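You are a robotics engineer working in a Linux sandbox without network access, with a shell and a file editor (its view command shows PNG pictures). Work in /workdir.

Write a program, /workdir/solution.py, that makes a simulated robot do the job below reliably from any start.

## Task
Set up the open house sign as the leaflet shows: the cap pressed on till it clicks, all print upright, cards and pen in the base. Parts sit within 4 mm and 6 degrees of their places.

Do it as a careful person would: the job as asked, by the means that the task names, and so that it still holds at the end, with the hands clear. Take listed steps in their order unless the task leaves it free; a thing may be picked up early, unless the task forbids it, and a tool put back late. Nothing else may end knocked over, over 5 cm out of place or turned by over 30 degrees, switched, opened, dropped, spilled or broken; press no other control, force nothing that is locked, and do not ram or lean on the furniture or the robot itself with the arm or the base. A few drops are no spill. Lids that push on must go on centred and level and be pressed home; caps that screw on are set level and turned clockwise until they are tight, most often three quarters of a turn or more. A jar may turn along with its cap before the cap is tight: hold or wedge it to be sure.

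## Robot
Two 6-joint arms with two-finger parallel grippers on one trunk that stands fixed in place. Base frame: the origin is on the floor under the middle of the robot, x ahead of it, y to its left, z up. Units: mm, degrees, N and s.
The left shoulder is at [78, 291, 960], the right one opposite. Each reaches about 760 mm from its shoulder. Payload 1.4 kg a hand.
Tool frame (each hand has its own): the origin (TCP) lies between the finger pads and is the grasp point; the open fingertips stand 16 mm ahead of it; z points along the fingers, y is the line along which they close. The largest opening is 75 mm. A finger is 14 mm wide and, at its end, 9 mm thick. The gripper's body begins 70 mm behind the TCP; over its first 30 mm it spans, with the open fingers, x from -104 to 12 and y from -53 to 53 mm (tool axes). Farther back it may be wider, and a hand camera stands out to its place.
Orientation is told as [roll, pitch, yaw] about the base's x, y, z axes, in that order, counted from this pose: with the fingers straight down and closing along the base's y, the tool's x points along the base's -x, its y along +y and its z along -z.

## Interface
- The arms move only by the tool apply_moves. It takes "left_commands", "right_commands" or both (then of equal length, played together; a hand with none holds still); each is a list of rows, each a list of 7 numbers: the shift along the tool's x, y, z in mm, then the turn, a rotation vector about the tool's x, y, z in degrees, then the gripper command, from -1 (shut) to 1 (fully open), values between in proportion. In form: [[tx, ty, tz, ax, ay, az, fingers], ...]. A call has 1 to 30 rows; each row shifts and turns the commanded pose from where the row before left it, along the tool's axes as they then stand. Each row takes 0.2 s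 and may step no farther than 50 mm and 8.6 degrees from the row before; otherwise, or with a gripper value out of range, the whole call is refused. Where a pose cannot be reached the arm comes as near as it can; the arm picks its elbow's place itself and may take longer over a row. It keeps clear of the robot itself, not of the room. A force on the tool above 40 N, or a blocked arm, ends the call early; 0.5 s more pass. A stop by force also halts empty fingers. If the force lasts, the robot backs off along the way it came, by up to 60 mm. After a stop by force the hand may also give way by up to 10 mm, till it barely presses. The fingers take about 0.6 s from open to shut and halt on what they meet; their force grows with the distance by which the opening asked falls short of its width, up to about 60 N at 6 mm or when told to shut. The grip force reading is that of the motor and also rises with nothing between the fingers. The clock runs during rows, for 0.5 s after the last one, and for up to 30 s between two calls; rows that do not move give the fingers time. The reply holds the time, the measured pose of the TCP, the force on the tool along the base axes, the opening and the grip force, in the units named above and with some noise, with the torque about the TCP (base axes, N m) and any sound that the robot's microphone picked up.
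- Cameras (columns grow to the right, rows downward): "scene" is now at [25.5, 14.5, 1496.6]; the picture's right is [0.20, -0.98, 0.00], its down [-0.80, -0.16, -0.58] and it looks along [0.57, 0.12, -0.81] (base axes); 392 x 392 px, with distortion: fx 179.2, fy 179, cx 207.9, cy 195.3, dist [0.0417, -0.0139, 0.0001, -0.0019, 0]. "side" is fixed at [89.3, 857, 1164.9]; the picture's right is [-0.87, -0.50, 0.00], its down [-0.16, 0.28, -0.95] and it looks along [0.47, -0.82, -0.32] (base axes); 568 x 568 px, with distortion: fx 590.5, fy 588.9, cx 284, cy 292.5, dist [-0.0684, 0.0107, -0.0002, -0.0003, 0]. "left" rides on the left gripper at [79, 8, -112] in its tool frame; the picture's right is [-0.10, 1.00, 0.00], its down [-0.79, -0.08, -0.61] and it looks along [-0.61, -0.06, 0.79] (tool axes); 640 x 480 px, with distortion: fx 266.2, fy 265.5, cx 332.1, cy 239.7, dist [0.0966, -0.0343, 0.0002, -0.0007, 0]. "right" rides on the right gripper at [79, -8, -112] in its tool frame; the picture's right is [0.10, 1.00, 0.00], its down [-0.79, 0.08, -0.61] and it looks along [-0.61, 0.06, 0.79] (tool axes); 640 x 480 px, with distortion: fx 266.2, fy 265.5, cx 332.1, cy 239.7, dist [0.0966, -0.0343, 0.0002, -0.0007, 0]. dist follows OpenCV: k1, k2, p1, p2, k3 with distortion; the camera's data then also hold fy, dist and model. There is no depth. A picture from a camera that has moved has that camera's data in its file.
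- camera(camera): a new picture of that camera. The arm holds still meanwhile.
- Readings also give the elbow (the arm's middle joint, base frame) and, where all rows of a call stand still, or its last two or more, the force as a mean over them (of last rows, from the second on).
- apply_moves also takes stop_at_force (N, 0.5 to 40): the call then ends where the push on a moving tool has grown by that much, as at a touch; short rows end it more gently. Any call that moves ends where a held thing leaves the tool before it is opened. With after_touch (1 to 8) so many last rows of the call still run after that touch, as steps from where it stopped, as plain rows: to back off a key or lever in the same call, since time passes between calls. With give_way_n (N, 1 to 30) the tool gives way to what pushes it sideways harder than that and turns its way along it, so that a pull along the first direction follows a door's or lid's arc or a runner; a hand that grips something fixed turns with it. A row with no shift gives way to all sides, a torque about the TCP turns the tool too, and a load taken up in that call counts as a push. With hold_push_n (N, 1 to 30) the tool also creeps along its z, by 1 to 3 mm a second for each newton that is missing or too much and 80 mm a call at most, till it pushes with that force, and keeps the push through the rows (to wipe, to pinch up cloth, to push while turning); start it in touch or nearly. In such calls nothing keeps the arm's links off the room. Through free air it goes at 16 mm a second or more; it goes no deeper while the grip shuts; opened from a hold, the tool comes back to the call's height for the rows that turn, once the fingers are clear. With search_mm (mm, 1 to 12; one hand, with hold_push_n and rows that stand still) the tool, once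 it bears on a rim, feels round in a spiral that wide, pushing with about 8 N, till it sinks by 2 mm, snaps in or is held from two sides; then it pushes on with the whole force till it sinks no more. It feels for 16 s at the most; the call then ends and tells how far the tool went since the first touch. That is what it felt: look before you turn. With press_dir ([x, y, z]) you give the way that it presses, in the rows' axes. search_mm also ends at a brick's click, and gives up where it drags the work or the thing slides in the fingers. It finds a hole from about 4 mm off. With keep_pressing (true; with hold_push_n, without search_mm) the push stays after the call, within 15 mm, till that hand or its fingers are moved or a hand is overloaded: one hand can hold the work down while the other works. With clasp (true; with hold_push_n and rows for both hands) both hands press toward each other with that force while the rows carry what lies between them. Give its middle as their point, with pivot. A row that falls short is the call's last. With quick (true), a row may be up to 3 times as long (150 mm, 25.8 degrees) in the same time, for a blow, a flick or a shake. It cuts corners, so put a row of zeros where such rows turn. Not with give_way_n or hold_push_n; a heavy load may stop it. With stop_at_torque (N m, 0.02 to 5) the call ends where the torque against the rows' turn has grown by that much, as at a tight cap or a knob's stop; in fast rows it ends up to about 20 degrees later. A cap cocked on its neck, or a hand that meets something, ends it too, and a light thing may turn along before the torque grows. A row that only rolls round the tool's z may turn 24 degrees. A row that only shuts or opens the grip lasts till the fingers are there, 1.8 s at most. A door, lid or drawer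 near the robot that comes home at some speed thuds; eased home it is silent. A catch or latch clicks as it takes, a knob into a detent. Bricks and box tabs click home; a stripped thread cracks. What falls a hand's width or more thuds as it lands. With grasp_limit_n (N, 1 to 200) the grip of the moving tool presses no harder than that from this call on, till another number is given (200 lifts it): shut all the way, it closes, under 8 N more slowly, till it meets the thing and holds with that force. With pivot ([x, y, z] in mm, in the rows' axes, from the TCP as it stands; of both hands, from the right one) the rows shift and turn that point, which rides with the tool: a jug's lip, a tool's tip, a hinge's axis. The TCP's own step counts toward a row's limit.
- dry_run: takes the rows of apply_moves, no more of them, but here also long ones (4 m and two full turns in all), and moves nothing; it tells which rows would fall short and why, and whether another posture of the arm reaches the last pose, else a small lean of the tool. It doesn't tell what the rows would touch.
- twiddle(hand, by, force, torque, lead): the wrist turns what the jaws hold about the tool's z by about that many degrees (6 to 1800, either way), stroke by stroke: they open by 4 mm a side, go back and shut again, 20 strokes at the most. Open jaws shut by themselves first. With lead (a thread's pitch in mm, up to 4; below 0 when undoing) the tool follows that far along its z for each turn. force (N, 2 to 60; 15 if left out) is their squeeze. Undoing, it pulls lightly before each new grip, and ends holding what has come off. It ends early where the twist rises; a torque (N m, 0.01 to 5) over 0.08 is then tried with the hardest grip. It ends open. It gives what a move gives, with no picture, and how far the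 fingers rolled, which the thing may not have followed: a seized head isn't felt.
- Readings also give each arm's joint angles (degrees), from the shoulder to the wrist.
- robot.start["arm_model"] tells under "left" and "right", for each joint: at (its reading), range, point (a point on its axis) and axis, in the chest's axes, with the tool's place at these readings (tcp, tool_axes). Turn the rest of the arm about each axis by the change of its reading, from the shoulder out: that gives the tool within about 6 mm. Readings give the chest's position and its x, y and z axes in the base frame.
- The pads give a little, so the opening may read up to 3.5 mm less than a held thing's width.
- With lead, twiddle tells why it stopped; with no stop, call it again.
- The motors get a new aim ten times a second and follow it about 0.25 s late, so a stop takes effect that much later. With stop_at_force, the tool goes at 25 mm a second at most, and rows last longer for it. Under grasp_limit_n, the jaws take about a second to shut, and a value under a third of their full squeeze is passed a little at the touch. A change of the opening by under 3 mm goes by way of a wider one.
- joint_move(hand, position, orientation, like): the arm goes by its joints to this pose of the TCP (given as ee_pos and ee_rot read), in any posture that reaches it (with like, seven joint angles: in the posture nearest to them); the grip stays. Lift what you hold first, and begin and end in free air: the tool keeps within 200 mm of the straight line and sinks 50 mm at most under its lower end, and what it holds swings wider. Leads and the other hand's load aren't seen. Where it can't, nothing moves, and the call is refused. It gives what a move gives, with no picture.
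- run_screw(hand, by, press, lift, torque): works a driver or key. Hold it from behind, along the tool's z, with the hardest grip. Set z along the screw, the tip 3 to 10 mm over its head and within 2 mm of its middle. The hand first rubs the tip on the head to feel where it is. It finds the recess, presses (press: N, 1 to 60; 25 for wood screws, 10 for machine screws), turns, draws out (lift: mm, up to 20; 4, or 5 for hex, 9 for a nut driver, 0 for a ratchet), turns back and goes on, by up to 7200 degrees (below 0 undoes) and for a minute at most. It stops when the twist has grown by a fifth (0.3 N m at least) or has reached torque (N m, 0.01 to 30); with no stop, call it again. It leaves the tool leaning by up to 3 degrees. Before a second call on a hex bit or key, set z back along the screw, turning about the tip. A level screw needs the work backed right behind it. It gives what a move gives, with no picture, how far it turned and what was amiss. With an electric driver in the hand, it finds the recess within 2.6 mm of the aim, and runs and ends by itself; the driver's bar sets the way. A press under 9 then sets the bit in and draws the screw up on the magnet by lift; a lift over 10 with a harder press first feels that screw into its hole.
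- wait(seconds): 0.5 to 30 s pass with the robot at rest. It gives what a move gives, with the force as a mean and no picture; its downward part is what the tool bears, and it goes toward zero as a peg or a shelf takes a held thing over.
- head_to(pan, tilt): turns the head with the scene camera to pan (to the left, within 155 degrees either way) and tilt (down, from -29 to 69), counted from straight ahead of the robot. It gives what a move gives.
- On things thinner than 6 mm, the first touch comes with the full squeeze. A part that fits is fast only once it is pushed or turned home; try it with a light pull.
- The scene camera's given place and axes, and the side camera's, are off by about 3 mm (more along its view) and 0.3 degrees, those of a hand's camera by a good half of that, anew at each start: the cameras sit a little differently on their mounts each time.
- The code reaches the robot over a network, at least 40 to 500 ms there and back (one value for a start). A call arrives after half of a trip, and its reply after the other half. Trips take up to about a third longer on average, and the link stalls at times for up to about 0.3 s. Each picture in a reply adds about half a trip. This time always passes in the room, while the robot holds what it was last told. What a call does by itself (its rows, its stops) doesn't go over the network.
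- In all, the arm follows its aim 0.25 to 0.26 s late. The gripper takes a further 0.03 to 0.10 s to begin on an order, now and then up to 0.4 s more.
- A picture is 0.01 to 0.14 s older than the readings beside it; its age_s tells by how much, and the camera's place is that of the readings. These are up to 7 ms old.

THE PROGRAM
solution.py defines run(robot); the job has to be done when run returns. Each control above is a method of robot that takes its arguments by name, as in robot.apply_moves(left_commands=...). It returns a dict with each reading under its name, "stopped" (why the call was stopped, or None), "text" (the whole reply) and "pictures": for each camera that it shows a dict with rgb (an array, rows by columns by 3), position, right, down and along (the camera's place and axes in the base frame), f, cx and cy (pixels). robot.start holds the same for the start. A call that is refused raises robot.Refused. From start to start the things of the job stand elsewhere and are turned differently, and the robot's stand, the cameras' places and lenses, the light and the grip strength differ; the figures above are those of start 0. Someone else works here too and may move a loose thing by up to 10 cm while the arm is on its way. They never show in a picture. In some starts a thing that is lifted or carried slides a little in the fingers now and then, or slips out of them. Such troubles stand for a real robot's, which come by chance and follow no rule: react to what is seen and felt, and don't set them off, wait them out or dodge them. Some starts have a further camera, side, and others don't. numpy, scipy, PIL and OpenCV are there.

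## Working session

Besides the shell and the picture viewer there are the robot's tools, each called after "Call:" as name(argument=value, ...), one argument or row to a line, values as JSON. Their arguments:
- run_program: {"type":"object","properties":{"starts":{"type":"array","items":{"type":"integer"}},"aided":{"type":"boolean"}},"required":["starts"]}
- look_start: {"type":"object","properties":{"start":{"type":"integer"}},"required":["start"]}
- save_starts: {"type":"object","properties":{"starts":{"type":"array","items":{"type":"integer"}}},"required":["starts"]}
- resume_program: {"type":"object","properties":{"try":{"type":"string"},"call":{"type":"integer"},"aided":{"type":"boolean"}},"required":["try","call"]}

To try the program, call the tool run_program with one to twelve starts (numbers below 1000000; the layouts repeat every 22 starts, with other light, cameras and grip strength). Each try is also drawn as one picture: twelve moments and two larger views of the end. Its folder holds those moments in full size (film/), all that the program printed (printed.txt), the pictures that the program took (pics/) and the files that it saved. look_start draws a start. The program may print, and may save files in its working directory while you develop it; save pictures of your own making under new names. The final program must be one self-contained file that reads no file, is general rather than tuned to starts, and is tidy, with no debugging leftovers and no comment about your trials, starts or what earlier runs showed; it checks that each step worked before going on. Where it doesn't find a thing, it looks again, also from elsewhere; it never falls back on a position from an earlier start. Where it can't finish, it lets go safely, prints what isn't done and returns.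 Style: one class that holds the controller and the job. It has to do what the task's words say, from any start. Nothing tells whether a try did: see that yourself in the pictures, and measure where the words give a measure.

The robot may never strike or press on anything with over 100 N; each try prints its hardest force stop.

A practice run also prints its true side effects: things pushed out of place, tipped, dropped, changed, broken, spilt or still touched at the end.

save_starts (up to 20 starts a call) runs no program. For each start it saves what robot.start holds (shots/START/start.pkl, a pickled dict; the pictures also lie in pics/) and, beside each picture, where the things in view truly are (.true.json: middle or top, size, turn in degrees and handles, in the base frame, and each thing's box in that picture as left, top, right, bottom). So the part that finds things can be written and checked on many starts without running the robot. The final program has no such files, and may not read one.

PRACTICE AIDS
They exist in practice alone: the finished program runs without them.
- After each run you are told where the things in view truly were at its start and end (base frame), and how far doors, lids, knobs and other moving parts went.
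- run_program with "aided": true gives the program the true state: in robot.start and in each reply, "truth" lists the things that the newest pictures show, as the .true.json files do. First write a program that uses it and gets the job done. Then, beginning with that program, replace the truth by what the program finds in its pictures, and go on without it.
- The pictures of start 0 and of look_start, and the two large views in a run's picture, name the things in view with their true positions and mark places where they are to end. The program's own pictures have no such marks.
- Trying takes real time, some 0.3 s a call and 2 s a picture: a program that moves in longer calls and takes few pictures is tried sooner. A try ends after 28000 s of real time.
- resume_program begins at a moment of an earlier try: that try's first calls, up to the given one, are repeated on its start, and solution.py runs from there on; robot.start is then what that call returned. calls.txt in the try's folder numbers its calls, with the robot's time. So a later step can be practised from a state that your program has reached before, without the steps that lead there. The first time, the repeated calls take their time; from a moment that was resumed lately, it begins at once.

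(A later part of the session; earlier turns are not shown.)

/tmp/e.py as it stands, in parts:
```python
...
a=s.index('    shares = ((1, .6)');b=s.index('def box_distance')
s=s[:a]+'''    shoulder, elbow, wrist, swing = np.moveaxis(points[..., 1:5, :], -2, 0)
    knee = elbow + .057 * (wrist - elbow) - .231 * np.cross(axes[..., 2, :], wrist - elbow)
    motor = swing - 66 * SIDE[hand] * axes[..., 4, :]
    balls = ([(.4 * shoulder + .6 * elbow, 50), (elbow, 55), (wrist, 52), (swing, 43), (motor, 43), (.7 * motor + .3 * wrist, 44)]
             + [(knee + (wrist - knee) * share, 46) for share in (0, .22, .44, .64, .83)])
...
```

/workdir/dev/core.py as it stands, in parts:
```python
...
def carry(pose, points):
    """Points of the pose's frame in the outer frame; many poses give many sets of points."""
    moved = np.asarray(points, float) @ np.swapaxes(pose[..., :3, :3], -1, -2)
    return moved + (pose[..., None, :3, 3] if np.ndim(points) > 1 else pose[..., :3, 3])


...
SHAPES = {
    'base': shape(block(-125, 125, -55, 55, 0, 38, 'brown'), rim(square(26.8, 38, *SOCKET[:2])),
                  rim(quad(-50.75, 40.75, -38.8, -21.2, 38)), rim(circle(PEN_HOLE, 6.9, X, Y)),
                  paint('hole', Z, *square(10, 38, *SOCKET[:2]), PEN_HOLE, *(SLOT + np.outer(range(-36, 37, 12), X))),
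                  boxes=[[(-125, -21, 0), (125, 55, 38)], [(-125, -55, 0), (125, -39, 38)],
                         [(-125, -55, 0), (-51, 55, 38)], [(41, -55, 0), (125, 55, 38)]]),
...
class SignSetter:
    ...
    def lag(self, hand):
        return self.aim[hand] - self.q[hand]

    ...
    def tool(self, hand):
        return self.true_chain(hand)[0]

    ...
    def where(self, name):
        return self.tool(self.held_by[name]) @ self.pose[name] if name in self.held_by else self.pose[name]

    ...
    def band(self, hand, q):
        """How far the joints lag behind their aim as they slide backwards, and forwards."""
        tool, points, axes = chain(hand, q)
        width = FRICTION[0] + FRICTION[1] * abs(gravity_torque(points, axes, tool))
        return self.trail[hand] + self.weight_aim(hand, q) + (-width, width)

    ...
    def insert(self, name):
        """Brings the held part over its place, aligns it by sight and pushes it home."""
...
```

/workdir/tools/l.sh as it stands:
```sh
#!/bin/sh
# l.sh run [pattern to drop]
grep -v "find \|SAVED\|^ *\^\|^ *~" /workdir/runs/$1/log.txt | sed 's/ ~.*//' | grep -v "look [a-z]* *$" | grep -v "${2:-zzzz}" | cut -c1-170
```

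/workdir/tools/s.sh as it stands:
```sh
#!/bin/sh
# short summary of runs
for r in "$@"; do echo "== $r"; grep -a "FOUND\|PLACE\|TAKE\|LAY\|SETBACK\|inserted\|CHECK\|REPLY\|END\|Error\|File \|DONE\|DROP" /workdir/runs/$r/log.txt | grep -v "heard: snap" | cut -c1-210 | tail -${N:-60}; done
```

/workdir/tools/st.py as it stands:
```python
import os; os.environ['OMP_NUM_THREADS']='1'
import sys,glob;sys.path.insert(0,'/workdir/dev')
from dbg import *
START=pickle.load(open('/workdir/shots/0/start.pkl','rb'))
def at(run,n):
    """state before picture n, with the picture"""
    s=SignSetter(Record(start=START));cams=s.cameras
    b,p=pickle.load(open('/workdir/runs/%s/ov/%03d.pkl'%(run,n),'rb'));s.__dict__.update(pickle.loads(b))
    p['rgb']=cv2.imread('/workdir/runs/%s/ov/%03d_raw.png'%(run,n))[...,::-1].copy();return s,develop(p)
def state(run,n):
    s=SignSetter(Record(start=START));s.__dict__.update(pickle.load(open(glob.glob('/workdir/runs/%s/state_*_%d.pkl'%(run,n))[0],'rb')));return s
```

```bash
cd /workdir; N=200 sh tools/s.sh 029_start240 | head -60; N=200 sh tools/s.sh 029_start223 | head -14
```

```text
== 029_start240
[23] FOUND bas[-2.  0. -0.] pos[-2.  1.  0.] arm[-2.  2.  0.] cap[-2.  1. -0.] pan[-2.  0.  1.] str[-1. -0. -0.] car[-1. -0. -0.] pen[-1.  1. -0.] [[[428.0, 604.0, 740.0], [508.0, 764.0, 812.0]], [[436.0, 780.0
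[23] PLACE [458.4 196.5] -174 70 -> [440.1 186.7] -146 61
[23] TAKE base left 7
[32] LAY base [440.1 186.7 740. ] -146
[39] DONE base
[39] TAKE post left 13
[57] LAY post [276.8 204.4 753. ] -6
[65] TAKE post left 36
[105] inserted post TRUE [-0.   0.1 -0.5] yaw 90 tilt 0 [-0.3  0.2  0.4 -0.2 -0.   0.4]
[105] DONE post real 733 sim 264
[105] TAKE arm left 22
[118] REPLY apply_moves stopped in row 12 (left hand): the held thing left the tool; the commanded pose is now the measured one ['heard: thud', 'stopped in row 12 (left hand): the held thing left the tool; the 
[120] SETBACK arm stopped in row 12 (left hand): the held thing left the tool; the commanded pose is now the measured one ['work', 'bring', 'bring', 'insert', 'insert', 'carry_to', 'travel', 'glide', 'drive', '
[141] TAKE arm left 30
[283] SETBACK arm the way is out of reach ['work', 'bring', 'bring', 'insert', 'insert', 'slide', 'line']
[293] LAY arm [495.1 424.7 740. ] -131
[303] TAKE arm left 31
[348] inserted arm TRUE [ 2.9  0.4 -2. ] yaw 0 tilt 2 [-0.1 -0.3  0.3  0.   0.8  0.5]
[348] DONE arm real 1539 sim 851
[348] TAKE cap left 32
[355] REPLY apply_moves None ["left hand out of reach, approached as far as the arm can: row 7 (row 7: the arm would meet the robot's body; short by 6.0 mm and 1.0 degrees)"] None
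[357] SETBACK cap the arm fell short ['work', 'bring', 'bring', 'take', 'take', 'travel', 'glide', 'drive', 'send']
[401] TAKE cap left 38
[419] LAY cap [427.2 417.4 740. ] 99
[431] TAKE cap left 4
[489] inserted cap TRUE [3.6 0.1 0. ] yaw 91 tilt 1 [-0.5 -0.3  1.2 -0.2  0.1  1.9]
[489] DONE cap real 2064 sim 1258
[489] TAKE panel left 7
[502] SETBACK panel it is not where it was ['work', 'bring', 'bring', 'take', 'take', 'confirm']
[523] TAKE panel left 5
[567] inserted panel TRUE [ 2.   0.9 -3.8] yaw 0 tilt 2 [ 2.2 -3.2 -0.2 -1.6 -0.1  0.2]
[567] DONE panel real 2309 sim 1445
[567] TAKE strip right 204
[611] inserted strip TRUE [ 4.  -0.5 -3. ] yaw 0 tilt 2 [ 0.3 -0.5 -0.7 -0.6  0.4  0.3]
[611] DONE strip real 2460 sim 1544
[611] TAKE cards left 2
[633] TAKE cards right 71
[680] inserted cards TRUE [-0.1  0.9  0. ] yaw 0 tilt 0 [-0.3  0.6  0.9  0.6  0.   0. ]
[680] DONE cards real 2660 sim 1714
[680] TAKE pen right 37
[710] REPLY apply_moves stopped in row 5 (right hand): the held thing left the tool; the commanded pose is now the measured one ['heard: thud', 'stopped in row 5 (right hand): the held thing left the tool; the 
[712] REPLY joint_move None ['heard: thud, thud'] thud, thud
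[712] SETBACK pen stopped in row 5 (right hand): the held thing left the tool; the commanded pose is now the measured one ['work', 'bring', 'bring', 'insert', 'insert', 'carry_to', 'travel', 'glide', 'drive', '
[743] SETBACK pen no way to bring it to its place ['work', 'bring', 'bring', 'first_move']
[768] SETBACK pen no way to bring it to its place ['work', 'bring', 'bring', 'first_move']
[778] SETBACK pen no way to bring it to its place ['work', 'bring', 'bring', 'first_move']
[800] SETBACK pen no way to bring it to its place ['work', 'bring', 'bring', 'first_move']
[833] SETBACK pen no way to bring it to its place ['work', 'bring', 'bring', 'first_move']
[865] SETBACK pen no way to bring it to its place ['work', 'bring', 'bring', 'first_move']
[871] SETBACK pen no way to bring it to its place ['work', 'bring', 'bring', 'first_move']
[894] SETBACK pen no way to bring it to its place ['work', 'bring', 'bring', 'first_move']
[900] SETBACK pen no way to bring it to its place ['work', 'bring', 'bring', 'first_move']
[927] SETBACK pen no way to bring it to its place ['work', 'bring', 'bring', 'first_move']
[937] SETBACK pen no way to bring it to its place ['work', 'bring', 'bring', 'first_move']
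[941] END real 3875 cpu 1128 sim 2759
== 029_start223
[23] FOUND bas[-1.  4.  0.] pos[-2.  3.  0.] arm[-1.  4. -0.] cap[-3.  4.  0.] pan[3. 3. 1.] str[ 3.  2. -0.] car[ 1.  1. -0.] pen[2. 1. 0.] [[[476.0, 556.0, 740.0], [612.0, 628.0, 812.0]], [[484.0, 644.0, 740.
[23] PLACE [516.5 175.7] 175 71 -> [474.1  99.2] -112 inf -> [504.6  98.5] -39 45
[23] TAKE base left 7
[32] REPLY apply_moves stopped in row 12 (left hand): the held thing left the tool; the commanded pose is now the measured one ['stopped in row 12 (left hand): the held thing left the tool; the commanded pose i
[34] SETBACK base stopped in row 12 (left hand): the held thing left the tool; the commanded pose is now the measured one ['work', 'place_base', 'place_base', 'take', 'take', 'slide', 'drive', 'send']
[53] PLACE [514.7 181.5] 174 73 -> [496.5  95.8] -115 inf -> [482.2 105.3] -44 46
[53] TAKE base left 7
[63] LAY base [496.5  95.8 740. ] -115
[71] TAKE base left 2
[82] LAY base [482.2 105.3 740. ] -44
[90] DONE base
[90] TAKE post left 40
[135] inserted post TRUE [ 0.6  0.1 -0.5] yaw -90 tilt 0 [-0.2  0.5  1.1 -0.   0.1  0.1]
```

View /workdir/runs/029_start240/film.png

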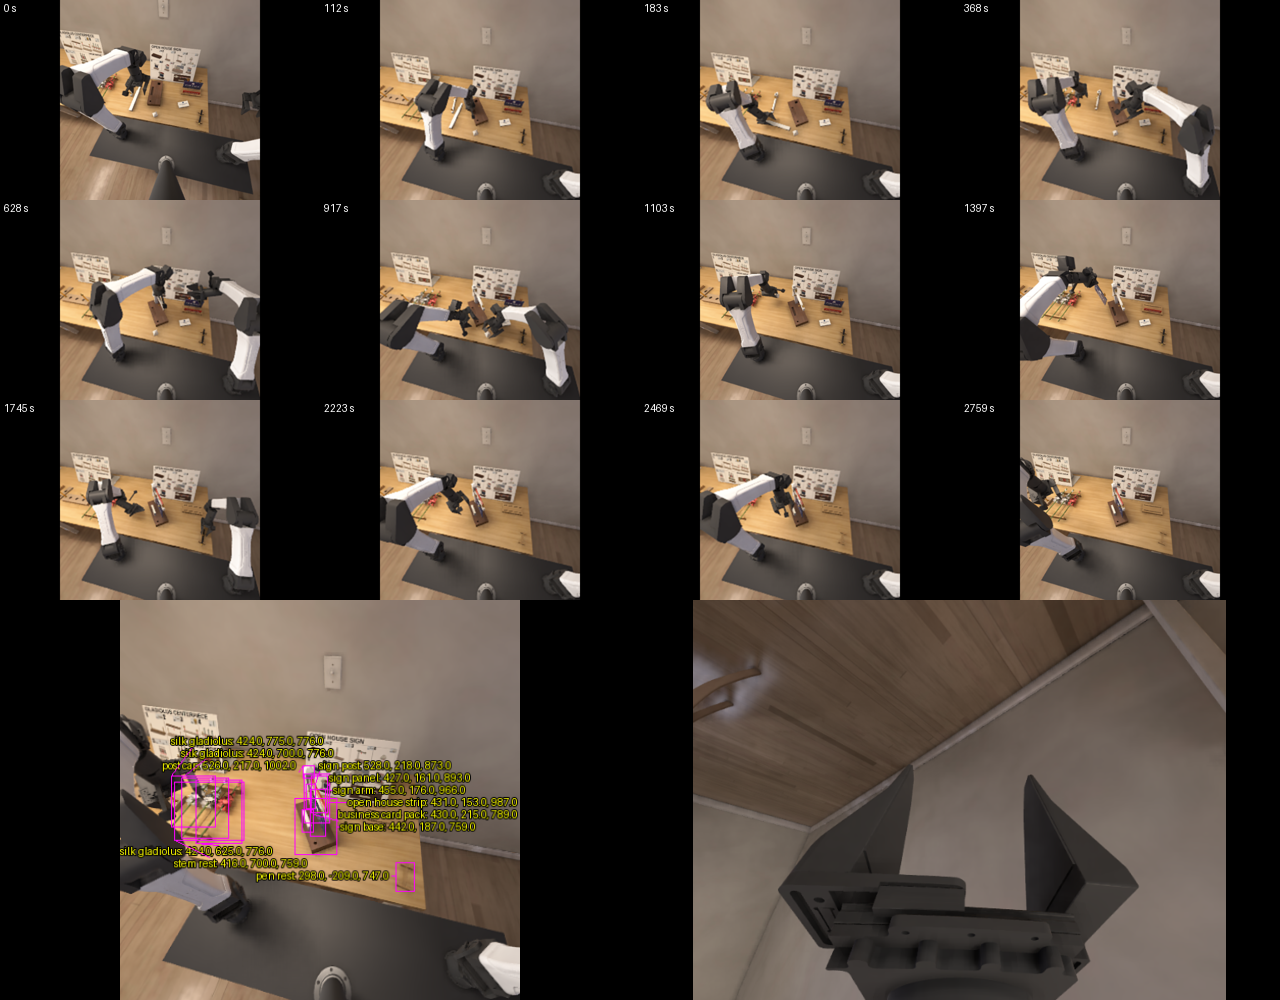

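```bash
cd /workdir; sh tools/l.sh 029_start240 | awk -F'[][]' '$2>=680 && $2<=712' | head -50; cat > /tmp/a.py <<'E'
import sys;sys.path.insert(0,'/workdir/tools')
from st import *
for run,n,name in (('029_start240',712,'pen'),('029_start240',120,'arm'),('029_start223',34,'base')):
    s=state(run,n);M=s.where(name);print(name,carry(M,SHAPES[name].centre),M[:3,2],s.area,s.tool(s.held_by[name])[:3,2])
E
python3 /tmp/a.py; sed -n 705,712p runs/029_start240/calls.txt;  sed -n 114,120p runs/029_start240/calls.txt
```

```text
[680] look left cards 0.81[-0.9  1.4  1.2]
[680] inserted cards TRUE [-0.1  0.9  0. ] yaw 0 tilt 0 [-0.3  0.6  0.9  0.6  0.   0. ]
[680] DONE cards real 2660 sim 1714
[680] TAKE pen right 37
[680] route right False 3 10.5s
[684] look right pen 0.67[-1.   0.4  2.6]
[686] look right pen 0.73[-0.9  0.3  2.7]
[688] look right pen 0.71[-1.  -0.7  2.7]
[700] settle right 12 miss [-1.1  0.9  3.1  0.1 -0.1 -0.2]
[701] grip right 0 -> 9.8 58.1
[703] look right pen 0.92[-0.  -0.6  3.3]
[703] in hand [-1.  -1.  -6.9  1.2  0.7 -0.2] width 9.8 lag [ 0.4 -1.4 -1.6  1.4 -0.9 -0.7]
[703] INSERT pen
[703] route right True 3 3.9s
[710] REPLY apply_moves stopped in row 5 (right hand): the held thing left the tool; the commanded pose is now the measured one ['heard: thud', 'stopped in row 5 (right h
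[712] REPLY joint_move None ['heard: thud, thud'] thud, thud
[712] SETBACK pen stopped in row 5 (right hand): the held thing left the tool; the commanded pose is now the measured one ['work', 'bring', 'bring', 'insert', 'insert', '
pen [333.  194.5 912.6] [-0.  -0.1  1. ] (array([ 231.6, -241.7]), array([625.6, 472.9])) [ 0.8  0.5 -0.4]
arm [533.6 384.7 965.5] [-0.2  0.   1. ] (array([ 231.6, -241.7]), array([625.6, 472.9])) [ 0.7  0.2 -0.7]
base [534.7 174.7 830.6] [-0.1  0.   1. ] (array([ 265.7, -286.2]), array([645.4, 482.7])) [ 0.3 -0.  -0.9]
705 1787.5 s apply_moves
706 1791.4 s apply_moves
707 1794.5 s apply_moves
708 1794.7 s camera
709 1796.0 s camera
710 1797.8 s apply_moves
711 1798.6 s joint_move
712 1799.4 s joint_move
114 291.3 s apply_moves
115 292.7 s apply_moves
116 295.8 s apply_moves
117 295.9 s camera
118 301.6 s apply_moves
119 302.4 s joint_move
120 303.2 s joint_move
```

```bash
cd /workdir; sh tools/l.sh 029_start240 "tracked" | awk -F'[][]' '$2>=141 && $2<=293' | cut -c1-140 | head -90
```

```text
[141] TAKE arm left 30
[146] look left arm 0.87[-1.2  2.3 -0.1]
[148] look left arm 0.79[-1.4  2.5 -0.1]
[150] look left arm 0.87[-1.5  2.4 -0.1]
[151] settle left 1 miss [ 0.6  0.1 -0.3 -0.   0.1 -0.2]
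[152] grip left 0 -> 13.1 57.5
[154] look left arm 0.89[-0.9  2.3  0.6]
[154] in hand [-1.6 -0.5  1.2 -0.5 -0.9  0.6] width 13.1 lag [ 0.2 -2.5 -1.2  0.8 -0.8 -0.6]
[154] INSERT arm
[154] route left True None 0.0s
[155] route left True 2 2.4s
[162] look left arm 0.76[-0.4 -0.2  0.8]
[164] watch right from [ -26.3 -347.8  163.4] doubt 1.09
[165] look right post 0.88[-0.8  0.6  0.4] arm 0.81[-0.7  0.8  0.2]
[165]    offset 54.8 [-3.1  5.1  0. ] [-1.4 -3.1 -0.8] doubt 0.60
[167] look left post 0.78[-2.   0.7  2.5] arm 0.73[-1.8  1.1  1.5]
[167]    offset 58.9 [ 2.9 -2.4  0. ] [ 0.4  0.6 -0.2] doubt 2.67
[168] look right post 0.83[-0.8  1.3  0.8] arm 0.88[-1.2  1.1  0.9]
[168]    offset 60.2 [ 4.6 -2.3  0. ] [0.1 1.1 0.1] doubt 0.79
[174] settle left 6 miss [-0.8 -0.2  0.1  0.1 -0.4  0.6]
[175] look left post 0.86[-0.8  1.3  0.8] arm 0.80[-1.2  1.   0.9]
[175]    offset 57.4 [ 1.3 -0.5  0. ] [-0.   0.6 -1.1] doubt 0.96
[176] look right post 0.92[-0.8  1.3  0.8] arm 0.88[-0.9  1.   0.1]
[176]    offset 56.5 [ 1.1 -0.2  0. ] [-0.1  0.5 -1.3] doubt 0.59
[180] settle left 4 miss [-0.8  0.5  0.5  0.1 -0.2  0.7]
[181] look left post 0.94[-0.8  1.4 -0.2] arm 0.82[-0.7  1.4  0.3]
[181]    offset 56.6 [ 0.9 -0.1  0. ] [-0.1  0.5 -1.3] doubt 0.57
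[182] look right post 0.87[-0.8  1.4 -0.2] arm 0.88[-0.9  1.3  0.3]
[182]    offset 56.5 [ 1.1 -0.2  0. ] [-0.1  0.4 -1.3] doubt 0.50
[186] settle left 4 miss [-0.6  0.5  0.   0.  -0.2  0.8]
[187] push arm F -1 along 48.7 [0.4 0.3 0. ] [-0.5 -0.1 -0.9] lag [-0.2  0.8 -0.  -0.9 -0.5  1. ]
[188] push arm F -1 along 40.5 [0.4 0.2 0. ] [-0.7 -0.6  0.3] lag [-0.3  1.  -0.1 -1.  -0.6  0.8]
[189] push arm F -1 along 35.1 [0.3 0.4 0. ] [-0.9 -1.   0.8] lag [-0.3  1.3 -0.1 -0.9 -0.5  0.8]
[190] push arm F -1 along 30.1 [-0.5  0.1  0. ] [-1.3 -1.2  1.2] lag [-0.2  1.4 -0.1 -0.8 -0.5  1.1]
[191] push arm F -1 along 27.2 [-0.4  0.3  0. ] [-1.5 -1.4  1.2] lag [-0.2  1.6 -0.1 -0.8 -0.5 -0.4]
[192] push arm F 0 along 26.9 [-0.5  0.4  0. ] [-1.6 -1.4  1.2] lag [-0.2  1.9 -0.1 -0.8 -0.5  1.2]
[193] push arm F 2 along 24.6 [3.6 0.7 0. ] [ 0.3 -0.3 -0.3] lag [-0.6 -0.8  2.  -1.4 -0.1 -0.7]
[194] push arm F 4 along 20.4 [5.7 0.8 0. ] [ 0.6 -0.9 -0.5] lag [-0.6 -0.   2.1  0.1 -0.7 -0.8]
[195] push arm F -1 along 20.7 [4.6 0.5 0. ] [ 0.6 -0.6 -0.4] lag [-0.4  2.5  0.8 -1.8  2.   0.9]
[196] push arm F 0 along 21.4 [3. 1. 0.] [ 0.8 -0.2 -0.1] lag [-0.4  2.5  0.8  0.7  0.   0.9]
[197] push arm F 2 along 20.0 [4.1 0.2 0. ] [ 0.4 -0.3 -0.3] lag [-0.7 -0.4  1.9 -1.1  0.1 -0.7]
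[198] push arm F 4 along 16.7 [4.8 0.4 0. ] [ 0.3 -0.7 -0.6] lag [-0.6 -0.2  2.4 -0.2 -0.9 -0.6]
[199] push arm F -1 along 16.2 [4.3 0.3 0. ] [ 0.4 -0.6 -0.5] lag [-0.4  2.4  0.7 -1.7  2.   1.1]
[200] push arm F 0 along 17.2 [2.8 0.7 0. ] [ 0.5 -0.2 -0.2] lag [-0.4  2.5  0.7  0.6 -0.1  1.1]
[201] push arm F 2 along 15.3 [3.6 0.2 0. ] [ 0.4 -0.2 -0.4] lag [-0.6 -0.4  1.7 -0.9  0.  -0.6]
[202] push arm F 4 along 12.0 [4.3 0.7 0. ] [ 0.1 -0.6 -0.5] lag [-0.6 -0.4  2.6 -0.3 -1.  -0.7]
[203] push arm F -1 along 11.7 [4.2 0.2 0. ] [ 0.3 -0.5 -0.2] lag [-0.4  2.4  0.8 -1.7  1.8  0.9]
[204] push arm F 0 along 11.9 [3.  0.6 0. ] [ 0.4 -0.3 -0. ] lag [-0.4  2.4  0.8  0.6 -0.   1. ]
[205] push arm F 2 along 9.5 [3.5 0.5 0. ] [ 0.2 -0.4 -0.4] lag [-0.6 -0.7  2.1 -1.3  0.1 -0.5]
[206] push arm F 4 along 6.1 [4.6 0.5 0. ] [ 0.1 -0.6 -0.5] lag [-0.7 -0.3  2.5 -0.3 -1.1 -0.7]
[207] push arm F -1 along 5.2 [4.2 0.2 0. ] [ 0.2 -0.5 -0.3] lag [-0.4  2.4  0.7 -1.8  1.9  1. ]
[208] push arm F 0 along 7.0 [1.2 0.7 0. ] [0.4 0.2 0.2] lag [-0.4  2.4  0.8  0.8 -0.4  1. ]
[209] push arm F 2 along 3.6 [3.6 0.9 0. ] [ 0.3 -0.5 -0.4] lag [-0.6 -0.7  1.9 -1.   0.2 -0.6]
[210] push arm F -1 along 3.2 [3.5 0.5 0. ] [ 0.3 -0.4 -0.3] lag [-0.4  2.1  0.8 -1.7  1.9  1. ]
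[211] push arm F 0 along 4.8 [0.8 0.6 0. ] [0.4 0.2 0. ] lag [-0.4  2.1  0.8  0.8 -0.5  0.9]
[212] push arm F 2 along 1.7 [3.2 0.2 0. ] [ 0.4 -0.2 -0.4] lag [-0.6 -0.5  1.4 -0.6 -0.  -0.5]
[213] push arm F -1 along 1.0 [ 3.2 -0.4  0. ] [ 0.2 -0.2 -0.3] lag [-0.4  1.8  0.8 -1.8  1.7  0.8]
[214] look left post 0.83[-0.1  2.3 -0.3] arm 0.84[-1.5  1.   0.8]
[214]    offset 5.6 [ 2.6 -0.6  0. ] [ 0.2  2.1 -0.1] doubt 1.24
[215] look right post 0.95[-0.9  1.4 -0.2] arm 0.94[-0.7  1.1  0.2]
[215]    offset 5.1 [-0.2 -0.4  0. ] [ 0.1  1.5 -0.1] doubt 0.48
[217] look left post 0.92[-0.6  1.1  0.9] arm 0.83[-0.9  1.2 -0. ]
[217]    offset 60.2 [ 2.2 -1.1  0. ] [0.7 0.  0.3] doubt 1.17
[218] look right post 0.79[-0.5  1.1  0.8] arm 0.85[-0.9  0.9  0.3]
[218]    offset 60.3 [ 3.2 -1.1  0. ] [0.5 0.2 0.2] doubt 0.57
[225] settle left 7 miss [ 0.4  0.2  0.5  0.1 -0.3  0.3]
[226] look left post 0.98[-0.5  1.3  0.9] arm 0.91[-0.8  1.8  0.9]
[226]    offset 56.5 [-0.4  0.2  0. ] [-0.2  0.7 -0.6] doubt 0.55
[227] look right post 0.86[-0.6  1.2  0.9] arm 0.83[-0.9  1.7  0.7]
[227]    offset 56.2 [-0.3  0.2  0. ] [-0.2  0.6 -0.7] doubt 0.46
[228] push arm F -1 along 51.1 [-1.   1.2  0. ] [0.1 0.4 0.4] lag [-0.3  1.2 -0.1 -1.2 -0.7  0.7]
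[229] push arm F -1 along 46.6 [-0.9  1.1  0. ] [-0.4  0.1  0.4] lag [-0.3  1.5 -0.3  1.4 -0.7  0.8]
[230] push arm F -1 along 42.0 [-0.4  0.   0. ] [ 0.4 -1.7  0.6] lag [-0.5  1.2 -0.2  1.  -1.3 -0.8]
[231] push arm F -1 along 39.1 [-0.4  0.2  0. ] [-0.  -1.8  0.5] lag [-0.5  1.6 -0.3  1.  -1.  -0.8]
[232] push arm F 0 along 37.8 [-0.5  0.4  0. ] [-0.2 -1.9  0.5] lag [-0.4  1.9 -0.3  1.1 -0.8  1. ]
[233] push arm F 2 along 19.8 [ 4.6 -2.7  0. ] [-0.9 -1.6 -0.1] lag [-0.3 -1.6  0.5 -0.5  0.5 -0.7]
[234] push arm F -1 along 19.7 [ 1.5 -1.2  0. ] [-0.5 -1.   0.3] lag [-0.3  2.1  0.3 -1.6  1.3  0.9]
[235] push arm F 0 along 19.8 [ 0.9 -0.7  0. ] [-0.4 -0.9  0.4] lag [-0.3  2.2  0.3  0.7 -0.6  1. ]
[236] push arm F 2 along 17.8 [ 4.1 -1.1  0. ] [ 0.5 -0.3 -0.1] lag [-0.5 -0.2  1.4 -1.   0.1 -0.8]
[237] push arm F 4 along 14.3 [ 5.3 -1.2  0. ] [ 0.6 -0.5 -0.3] lag [-0.6  0.4  1.4  0.4 -1.  -0.9]
[238] push arm F -1 along 14.2 [ 4.8 -1.   0. ] [ 0.6 -0.3 -0.2] lag [-0.4  2.5  0.8 -2.   1.8  0.7]
[239] push arm F 0 along 16.3 [ 1.6 -0.   0. ] [ 0.8  0.5 -0. ] lag [-0.4  2.5  0.8  0.6 -0.4  0.7]
[240] push arm F 2 along 12.5 [4.5 0.8 0. ] [ 0.5 -0.6 -0.3] lag [-0.6 -0.6  1.7 -1.  -1.5 -0.8]
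[241] push arm F -1 along 11.7 [4.5 0.3 0. ] [ 0.5 -0.5 -0.2] lag [-0.4  2.4  0.6 -1.7  1.9  0.8]
[242] push arm F 0 along 13.1 [2.  0.6 0. ] [ 0.5  0.1 -0.1] lag [-0.4  2.5  0.5  0.8 -0.2  1.1]
[243] push arm F 2 along 9.8 [ 4.1 -0.1  0. ] [ 0.5 -0.2 -0.3] lag [-0.7 -0.3  1.1 -0.5  0.  -0.7]
[244] push arm F -1 along 9.4 [ 4. -0.  0.] [ 0.5 -0.1 -0.2] lag [-0.5  2.4  0.7 -1.8  1.8  0.8]
[245] push arm F 0 along 11.1 [1.1 0.6 0. ] [0.7 0.6 0.1] lag [-0.4  2.4  0.7  0.8 -0.4  0.8]
[246] push arm F 2 along 6.6 [4.1 0.9 0. ] [ 0.5 -0.5 -0.4] lag [-0.6 -0.5  1.3 -0.5 -1.5 -0.6]
[247] push arm F -1 along 6.1 [3.6 0.4 0. ] [ 0.5 -0.3 -0.1] lag [-0.5  2.2  0.8 -1.7  1.7  0.7]
```

```bash
cd /workdir; sh tools/l.sh 029_start225 "tracked" | awk -F'[][]' '$2>=452 && $2<=735' | grep -v "   offset" | cut -c1-135 | awk '!/push pen/ || NR%4==0' | head -120
```

```text
[452] look right cards 0.87[4.6 4.6 0.7]
[452] inserted cards TRUE [-1.6 -1.5  1. ] yaw 0 tilt 7 [ 0.9  1.   0.5  7.6 -0.5  0.1]
[452] DONE cards real 1963 sim 1171
[452] TAKE pen right 5
[455] look right pen 0.85[4.6 4.  0.9]
[457] look right pen 0.75[4.7 3.7 1.2]
[459] look right pen 0.81[4.8 3.6 1.4]
[471] settle right 12 miss [-2.4  0.9  2.9 -0.1  0.2 -0.1]
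[472] grip right 0 -> 10.2 59.9
[474] look right pen 0.87[4.3 4.2 1.9]
[474] in hand [ 5.6 -1.1 -5.1  0.7 -3.1  0.3] width 10.2 lag [ 0.2 -0.8 -0.  -2.1  0.4  0.6]
[474] INSERT pen
[474] route right True None 0.0s
[474] route left False 4 5.1s
[483] look right pen 1.00[2.6 5.3 1.1]
[484] watch left from [-248.8  267.6   48.1] doubt 0.94
[485] look left base 0.81[4.2 4.3 0.4] pen 0.00[2.8 4.3 0.6]
[488] watch left from [-390.5   86.1  151.9] doubt 1.02
[489] look left base 0.89[3.9 4.3 0.4] pen 0.88[3.9 3.9 0.7]
[491] look right base 0.91[5.1 5.7 0.7] pen 0.94[3.3 4.2 0.9]
[492] look left base 0.77[4.7 5.3 0.7] pen 0.77[3.1 4.2 0.8]
[506] SETBACK pen the hand does not get there ['work', 'bring', 'bring', 'insert', 'insert', 'settle', 'settle']
[507] grip left 75.0 -> 74.9 0.0
[508] look right pen 1.00[3.2 3.8 0.8]
[509] look right base 0.98[4.7 5.2 0.6]
[510] look right pen 1.00[3.4 4.  0.7]
[510] INSERT pen
[513] look right pen 1.00[3.6 5.5 0.3]
[515] watch left from [-276.5  279.3   19. ] doubt 0.86
[516] look left base 0.90[5.1 6.1 0.7] pen 0.00[3.3 5.1 0.3]
[518] watch left from [-89.6 289.   73.9] doubt 0.81
[519] look left base 0.81[5.3 6.2 0.7] pen 0.89[5.5 6.1 0.4]
[520] route left False 3 6.1s
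[523] watch left from [-366.7   25.4  213.1] doubt 1.41
[524] look left base 0.78[5.2 6.2 0.8] pen 0.00[6.2 5.3 0.1]
[526] look right base 0.93[5.3 6.2 0.7] pen 0.93[3.5 5.1 0.9]
[527] look left base 0.81[5.2 6.2 0.7] pen 0.00[3.5 5.1 0.9]
[532] settle right 5 miss [-0.1 -0.9  0.9  0.1 -0.  -0. ]
[533] look right base 0.80[5.2 6.2 0.7] pen 0.94[3.8 5.4 0.9]
[534] look left base 0.79[5.1 6.2 0.8] pen 0.00[3.7 5.3 0.9]
[540] push pen F 4 along 27.5 [4.8 4.2 0. ] [ 1.5 -1.3  0. ] lag [-0.2 -0.4  2.3  4.8 -0.7  0.6]
[541] look right base 1.00[6.  5.4 0.8] pen 0.87[3.9 3.1 0.9]
[542] look left base 0.80[5.5 5.4 0.8] pen 0.00[3.6 3.1 0.9]
[544] look right base 0.92[5.8 4.9 0.8] pen 0.83[3.7 3.2 0.7]
[545] look left base 0.78[5.6 5.3 0.8] pen 0.00[3.4 3.4 0.6]
[550] push pen F 4 along 27.2 [4.1 4.4 0. ] [ 1.5 -1.2  0. ] lag [-0.3 -0.4  2.3  4.8 -0.7  0.5]
[551] look right base 0.97[5.1 5.7 0.8] pen 1.00[3.4 4.4 0.9]
[552] look left base 0.81[5.1 5.2 0.8] pen 0.00[3.5 4.1 0.9]
[554] look right base 0.94[5.6 5.3 0.8] pen 0.94[3.7 3.2 1.5]
[555] look left base 0.78[5.3 5.3 0.8] pen 0.00[3.5 3.2 0.5]
[556] settle right 1 miss [ 0.1 -0.7 -0.1 -0.3  0.1 -0. ]
[557] look right base 0.80[5.3 5.2 0.7] pen 0.90[3.6 3.4 0.3]
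[558] look left base 0.80[5.3 5.2 0.8] pen 0.00[3.6 3.3 0.3]
[559] push pen F -1 along 27.2 [1.2 3.6 0. ] [ 1.3 -0.8  0.7] lag [-0.2  2.2  0.5 -0.3  1.1  0.5]
[564] push pen F 4 along 27.4 [5.2 5.1 0. ] [ 1.6 -1.6  0.3] lag [-0.2 -0.7  2.6  5.  -0.4 -0.7]
[565] look right base 0.86[4.9 5.8 0.8] pen 0.94[2.7 3.8 0.7]
[566] look left base 0.79[5.  5.6 0.8] pen 0.00[2.9 3.8 0.8]
[568] look right base 0.95[5.4 5.8 0.8] pen 0.83[3.2 4.2 1.4]
[569] look left base 0.79[5.2 5.8 0.8] pen 0.00[3.1 4.2 1.4]
[572] settle right 3 miss [-0.3 -0.7 -0.6 -0.2  0.3 -0. ]
[573] look right base 0.97[5.2 5.9 0.8] pen 0.78[3.1 4.7 1.4]
[574] look left base 0.78[5.2 5.9 0.8] pen 0.00[3.1 4.7 1.4]
[575] push pen F -1 along 26.8 [-0.1 -0.3  0. ] [-0.4 -0.5  0.7] lag [ 0.3  2.7  0.7  0.6  0.7 -0.5]
[581] push pen F 4 along 27.1 [5.3 4.3 0. ] [ 1.6 -1.3  0.1] lag [-0.1 -0.6  2.5  4.8 -0.5  0.5]
[582] look right base 0.92[5.8 4.8 0.8] pen 0.94[4.1 2.6 0.7]
[583] look left base 0.77[5.5 5.5 0.8] pen 0.00[3.7 3.  0.7]
[585] SETBACK pen it does not go in ['work', 'bring', 'bring', 'insert', 'insert']
[586] grip left 75.0 -> 74.9 0.0
[587] look right pen 1.00[3.  4.3 0.6]
[597] look right pen 0.90[5.1 2.9 0.9]
[597] TAKE pen left 76
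[603] look left pen 0.66[5.1 4.3 0.4]
[604] look right pen 0.87[4.5 3.3 0.6]
[606] look left pen 0.66[5.3 3.6 0.3]
[607] look right pen 0.84[5.3 3.6 0.4]
[609] look left pen 0.60[4.2 7.6 2. ]
[621] settle left 12 miss [-1.4 -0.5  1.1  0.2 -0.3 -0.1]
[622] grip left 0 -> 0.0 45.8
[623] grip left 35.5 -> 35.1 0.1
[624] SETBACK pen the grip missed ['work', 'bring', 'bring', 'take', 'take']
[625] grip left 47.1 -> 47.1 0.0
[625] LAY pen [400.  -15.6 740.9] -28
[625] route right True None 0.0s
[629] look right pen 0.80[5.8 5.3 0.6]
[632] grip right 35.5 -> 35.2 0.0
[634] look right pen 0.50[-57.3  38.9  61.2]
[636] watch right from [-128.  -276.1   80.8] doubt 2.09
[637] look right base 0.96[4.5 5.4 0.6]
[638] watch right from [-12.8 -58.1 158.2] doubt 2.67
[639] look right pen 0.23[-57.3  38.9  61.2]
[641] watch left from [-125.   127.1   79.8] doubt 2.98
[642] look left pen 0.32[-57.3  38.9  61.2]
[643] watch right from [ 22.7 -65.3 184.8] doubt 3.29
[644] look right pen 0.49[-57.3  38.9  61.2]
[646] watch left from [-105.5   54.9  184.1] doubt 3.58
[647] look left pen 0.65[-46.9  33.6  61.2]
[647] TAKE pen right 23
[647] route left False 3 2.8s
[654] look right pen 0.31[-47.   33.7  61.2]
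[655] look right pen 0.44[-46.9  33.7  61.2]
[655] SETBACK pen it is not where it was ['work', 'bring', 'bring', 'take', 'take', 'confirm']
[656] grip left 75.0 -> 75.0 0.0
[657] grip right 47.0 -> 46.9 0.0
[676] TAKE pen left 96
[676] route left False None 0.0s
[677] route left False 4 9.8s
[685] look left pen 0.28[-30.1  30.3  61.2]
[686] look left pen 0.34[-30.1  30.2  61.2]
[686] SETBACK pen it is not where it was ['work', 'bring', 'bring', 'take', 'take', 'confirm']
[687] grip left 47.0 -> 46.9 0.2
[688] grip right 58.9 -> 58.9 0.0
[688] route left False 3 4.0s
[691] watch left from [-20.2 299.3 133.1] doubt 2.09
[692] look left base 0.93[4.7 6.6 0.4]
[692] route left False 4 2.1s
[696] watch left from [-70.   97.7 155.6] doubt 9.12
[697] look left pen 0.34[-30.   30.2  61.2]
[698] watch right from [ -68.4 -136.1  168.7] doubt 9.22
[699] look right pen 0.38[-30.   30.2  61.2]
[701] watch left from [-135.9   89.8  257.4] doubt 9.33
```

```bash
cd /workdir; python3 -c "
import cv2,numpy as np
t=[cv2.imread('runs/029_start%s/ov/%03d_raw.png'%n)[::-1,::-1] for n in ((225,459),(225,474),(225,491),(240,688),(240,703),(225,634))]
cv2.imwrite('view/a.png',np.vstack([np.hstack(t[:3]),np.hstack(t[3:])]))"; cat > /tmp/a.py <<'E'
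import sys;sys.path.insert(0,'/workdir/tools')
from st import *
np.set_printoptions(precision=2)
for run,ns in (('029_start225',(459,474,491,492,609)),('029_start240',(688,703))):
  for n in ns:
    s,p=at(run,n);h=p['camera'];print(n,h,s.q[h],s.lag(h),'band',s.band(h,s.q[h]).ravel(),'tool',s.tool(h)[:3,3],s.tool(h)[:3,2])
s=state('029_start225',506);print(s.q['right'],s.trail)
E
python3 /tmp/a.py; grep -n "pen rest" -A3 src/b_shapes.py
```

```text
459 right [ 9.35 56.06 77.56 68.09 78.41 33.58] [ 0.41  4.07 -0.73 -3.31 -1.11  0.4 ] band [-0.33 -1.79 -0.92 -1.82 -0.84 -0.85  0.44  2.03  0.8   0.43  0.85  0.93] tool [ 387.27 -185.37  777.65] [-0.33  0.15 -0.93]
474 right [ 9.53 50.33 74.67 76.02 79.12 33.91] [ 0.2  -0.8  -0.01 -2.14  0.4   0.62] band [-0.33 -1.72 -0.89 -1.71 -0.9  -0.85  0.44  1.99  0.86  0.46  0.79  0.93] tool [ 389.29 -184.35  830.16] [-0.32  0.14 -0.94]
491 right [ 35.94  63.75  64.55 -17.18  91.71   0.03] [-0.55  4.06 -2.63 -0.24 -0.79 -0.87] band [-0.34 -2.14 -1.25 -2.67 -0.85 -0.86  0.4   2.69  0.97  0.09  0.79  0.93] tool [616.39 112.05 856.9 ] [ 0.78  0.55 -0.31]
492 left [ -9.    24.   158.88 -39.98  42.19  87.03] [-0.23  0.72  2.48 -5.06  1.71  2.01] band [-0.67 -1.46 -0.58 -1.57 -0.99 -0.54  0.25  0.51  0.95  0.6   1.48  1.02] tool [343.38 193.61 836.5 ] [ 0.55 -0.65 -0.52]
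609 left [ 32.81   8.83 103.71  16.86  50.47 -16.87] [ 1.04  1.6  -1.4  -1.95  1.48  0.8 ] band [-0.47 -1.49 -1.41 -1.4  -1.13 -0.65  0.5   1.17  1.14  0.98  1.33  0.94] tool [ 384.52  -23.24 1024.84] [ 0.19 -0.86 -0.47]
688 right [ 8.89 54.58 87.41 70.41 78.6  15.7 ] [ 0.56  2.04  0.98 -2.48 -1.19  0.6 ] band [-0.39 -1.46 -1.4  -1.13 -1.14 -0.75  0.29  1.74  0.17  1.17  1.17  0.69] tool [ 318.05 -215.52  776.04] [-0.51  0.09 -0.86]
703 right [ 8.99 48.96 86.89 77.32 78.33 15.36] [ 0.36 -1.37 -1.65  1.39 -0.89 -0.69] band [-0.39 -1.45 -1.44 -0.92 -1.19 -0.75  0.29  1.68  0.2   1.38  1.12  0.69] tool [ 314.91 -214.93  819.44] [-0.52  0.09 -0.85]
[ 35.87  64.12  65.1  -21.11  91.9   -0.02] {'left': array([[-0.27, -0.47, -0.04, -0.3 , -0.02,  0.31],
       [-0.15, -0.48,  0.41, -0.67,  0.51,  0.17]]), 'right': array([[ 0.06,  0.01, -0.08, -1.01,  0.12, -0.01],
       [ 0.  ,  0.74, -0.07, -1.05, -0.18,  0.08]])}
146:    'pen rest': shape(block(-24, 24, -43, -34, 0, 15, None, ''), block(-24, 24, 35, 45, 0, 15, None, ''),
147-                      block(-5, 5, -45, 45, 0, 6, None, '')),
148-}
149-
```

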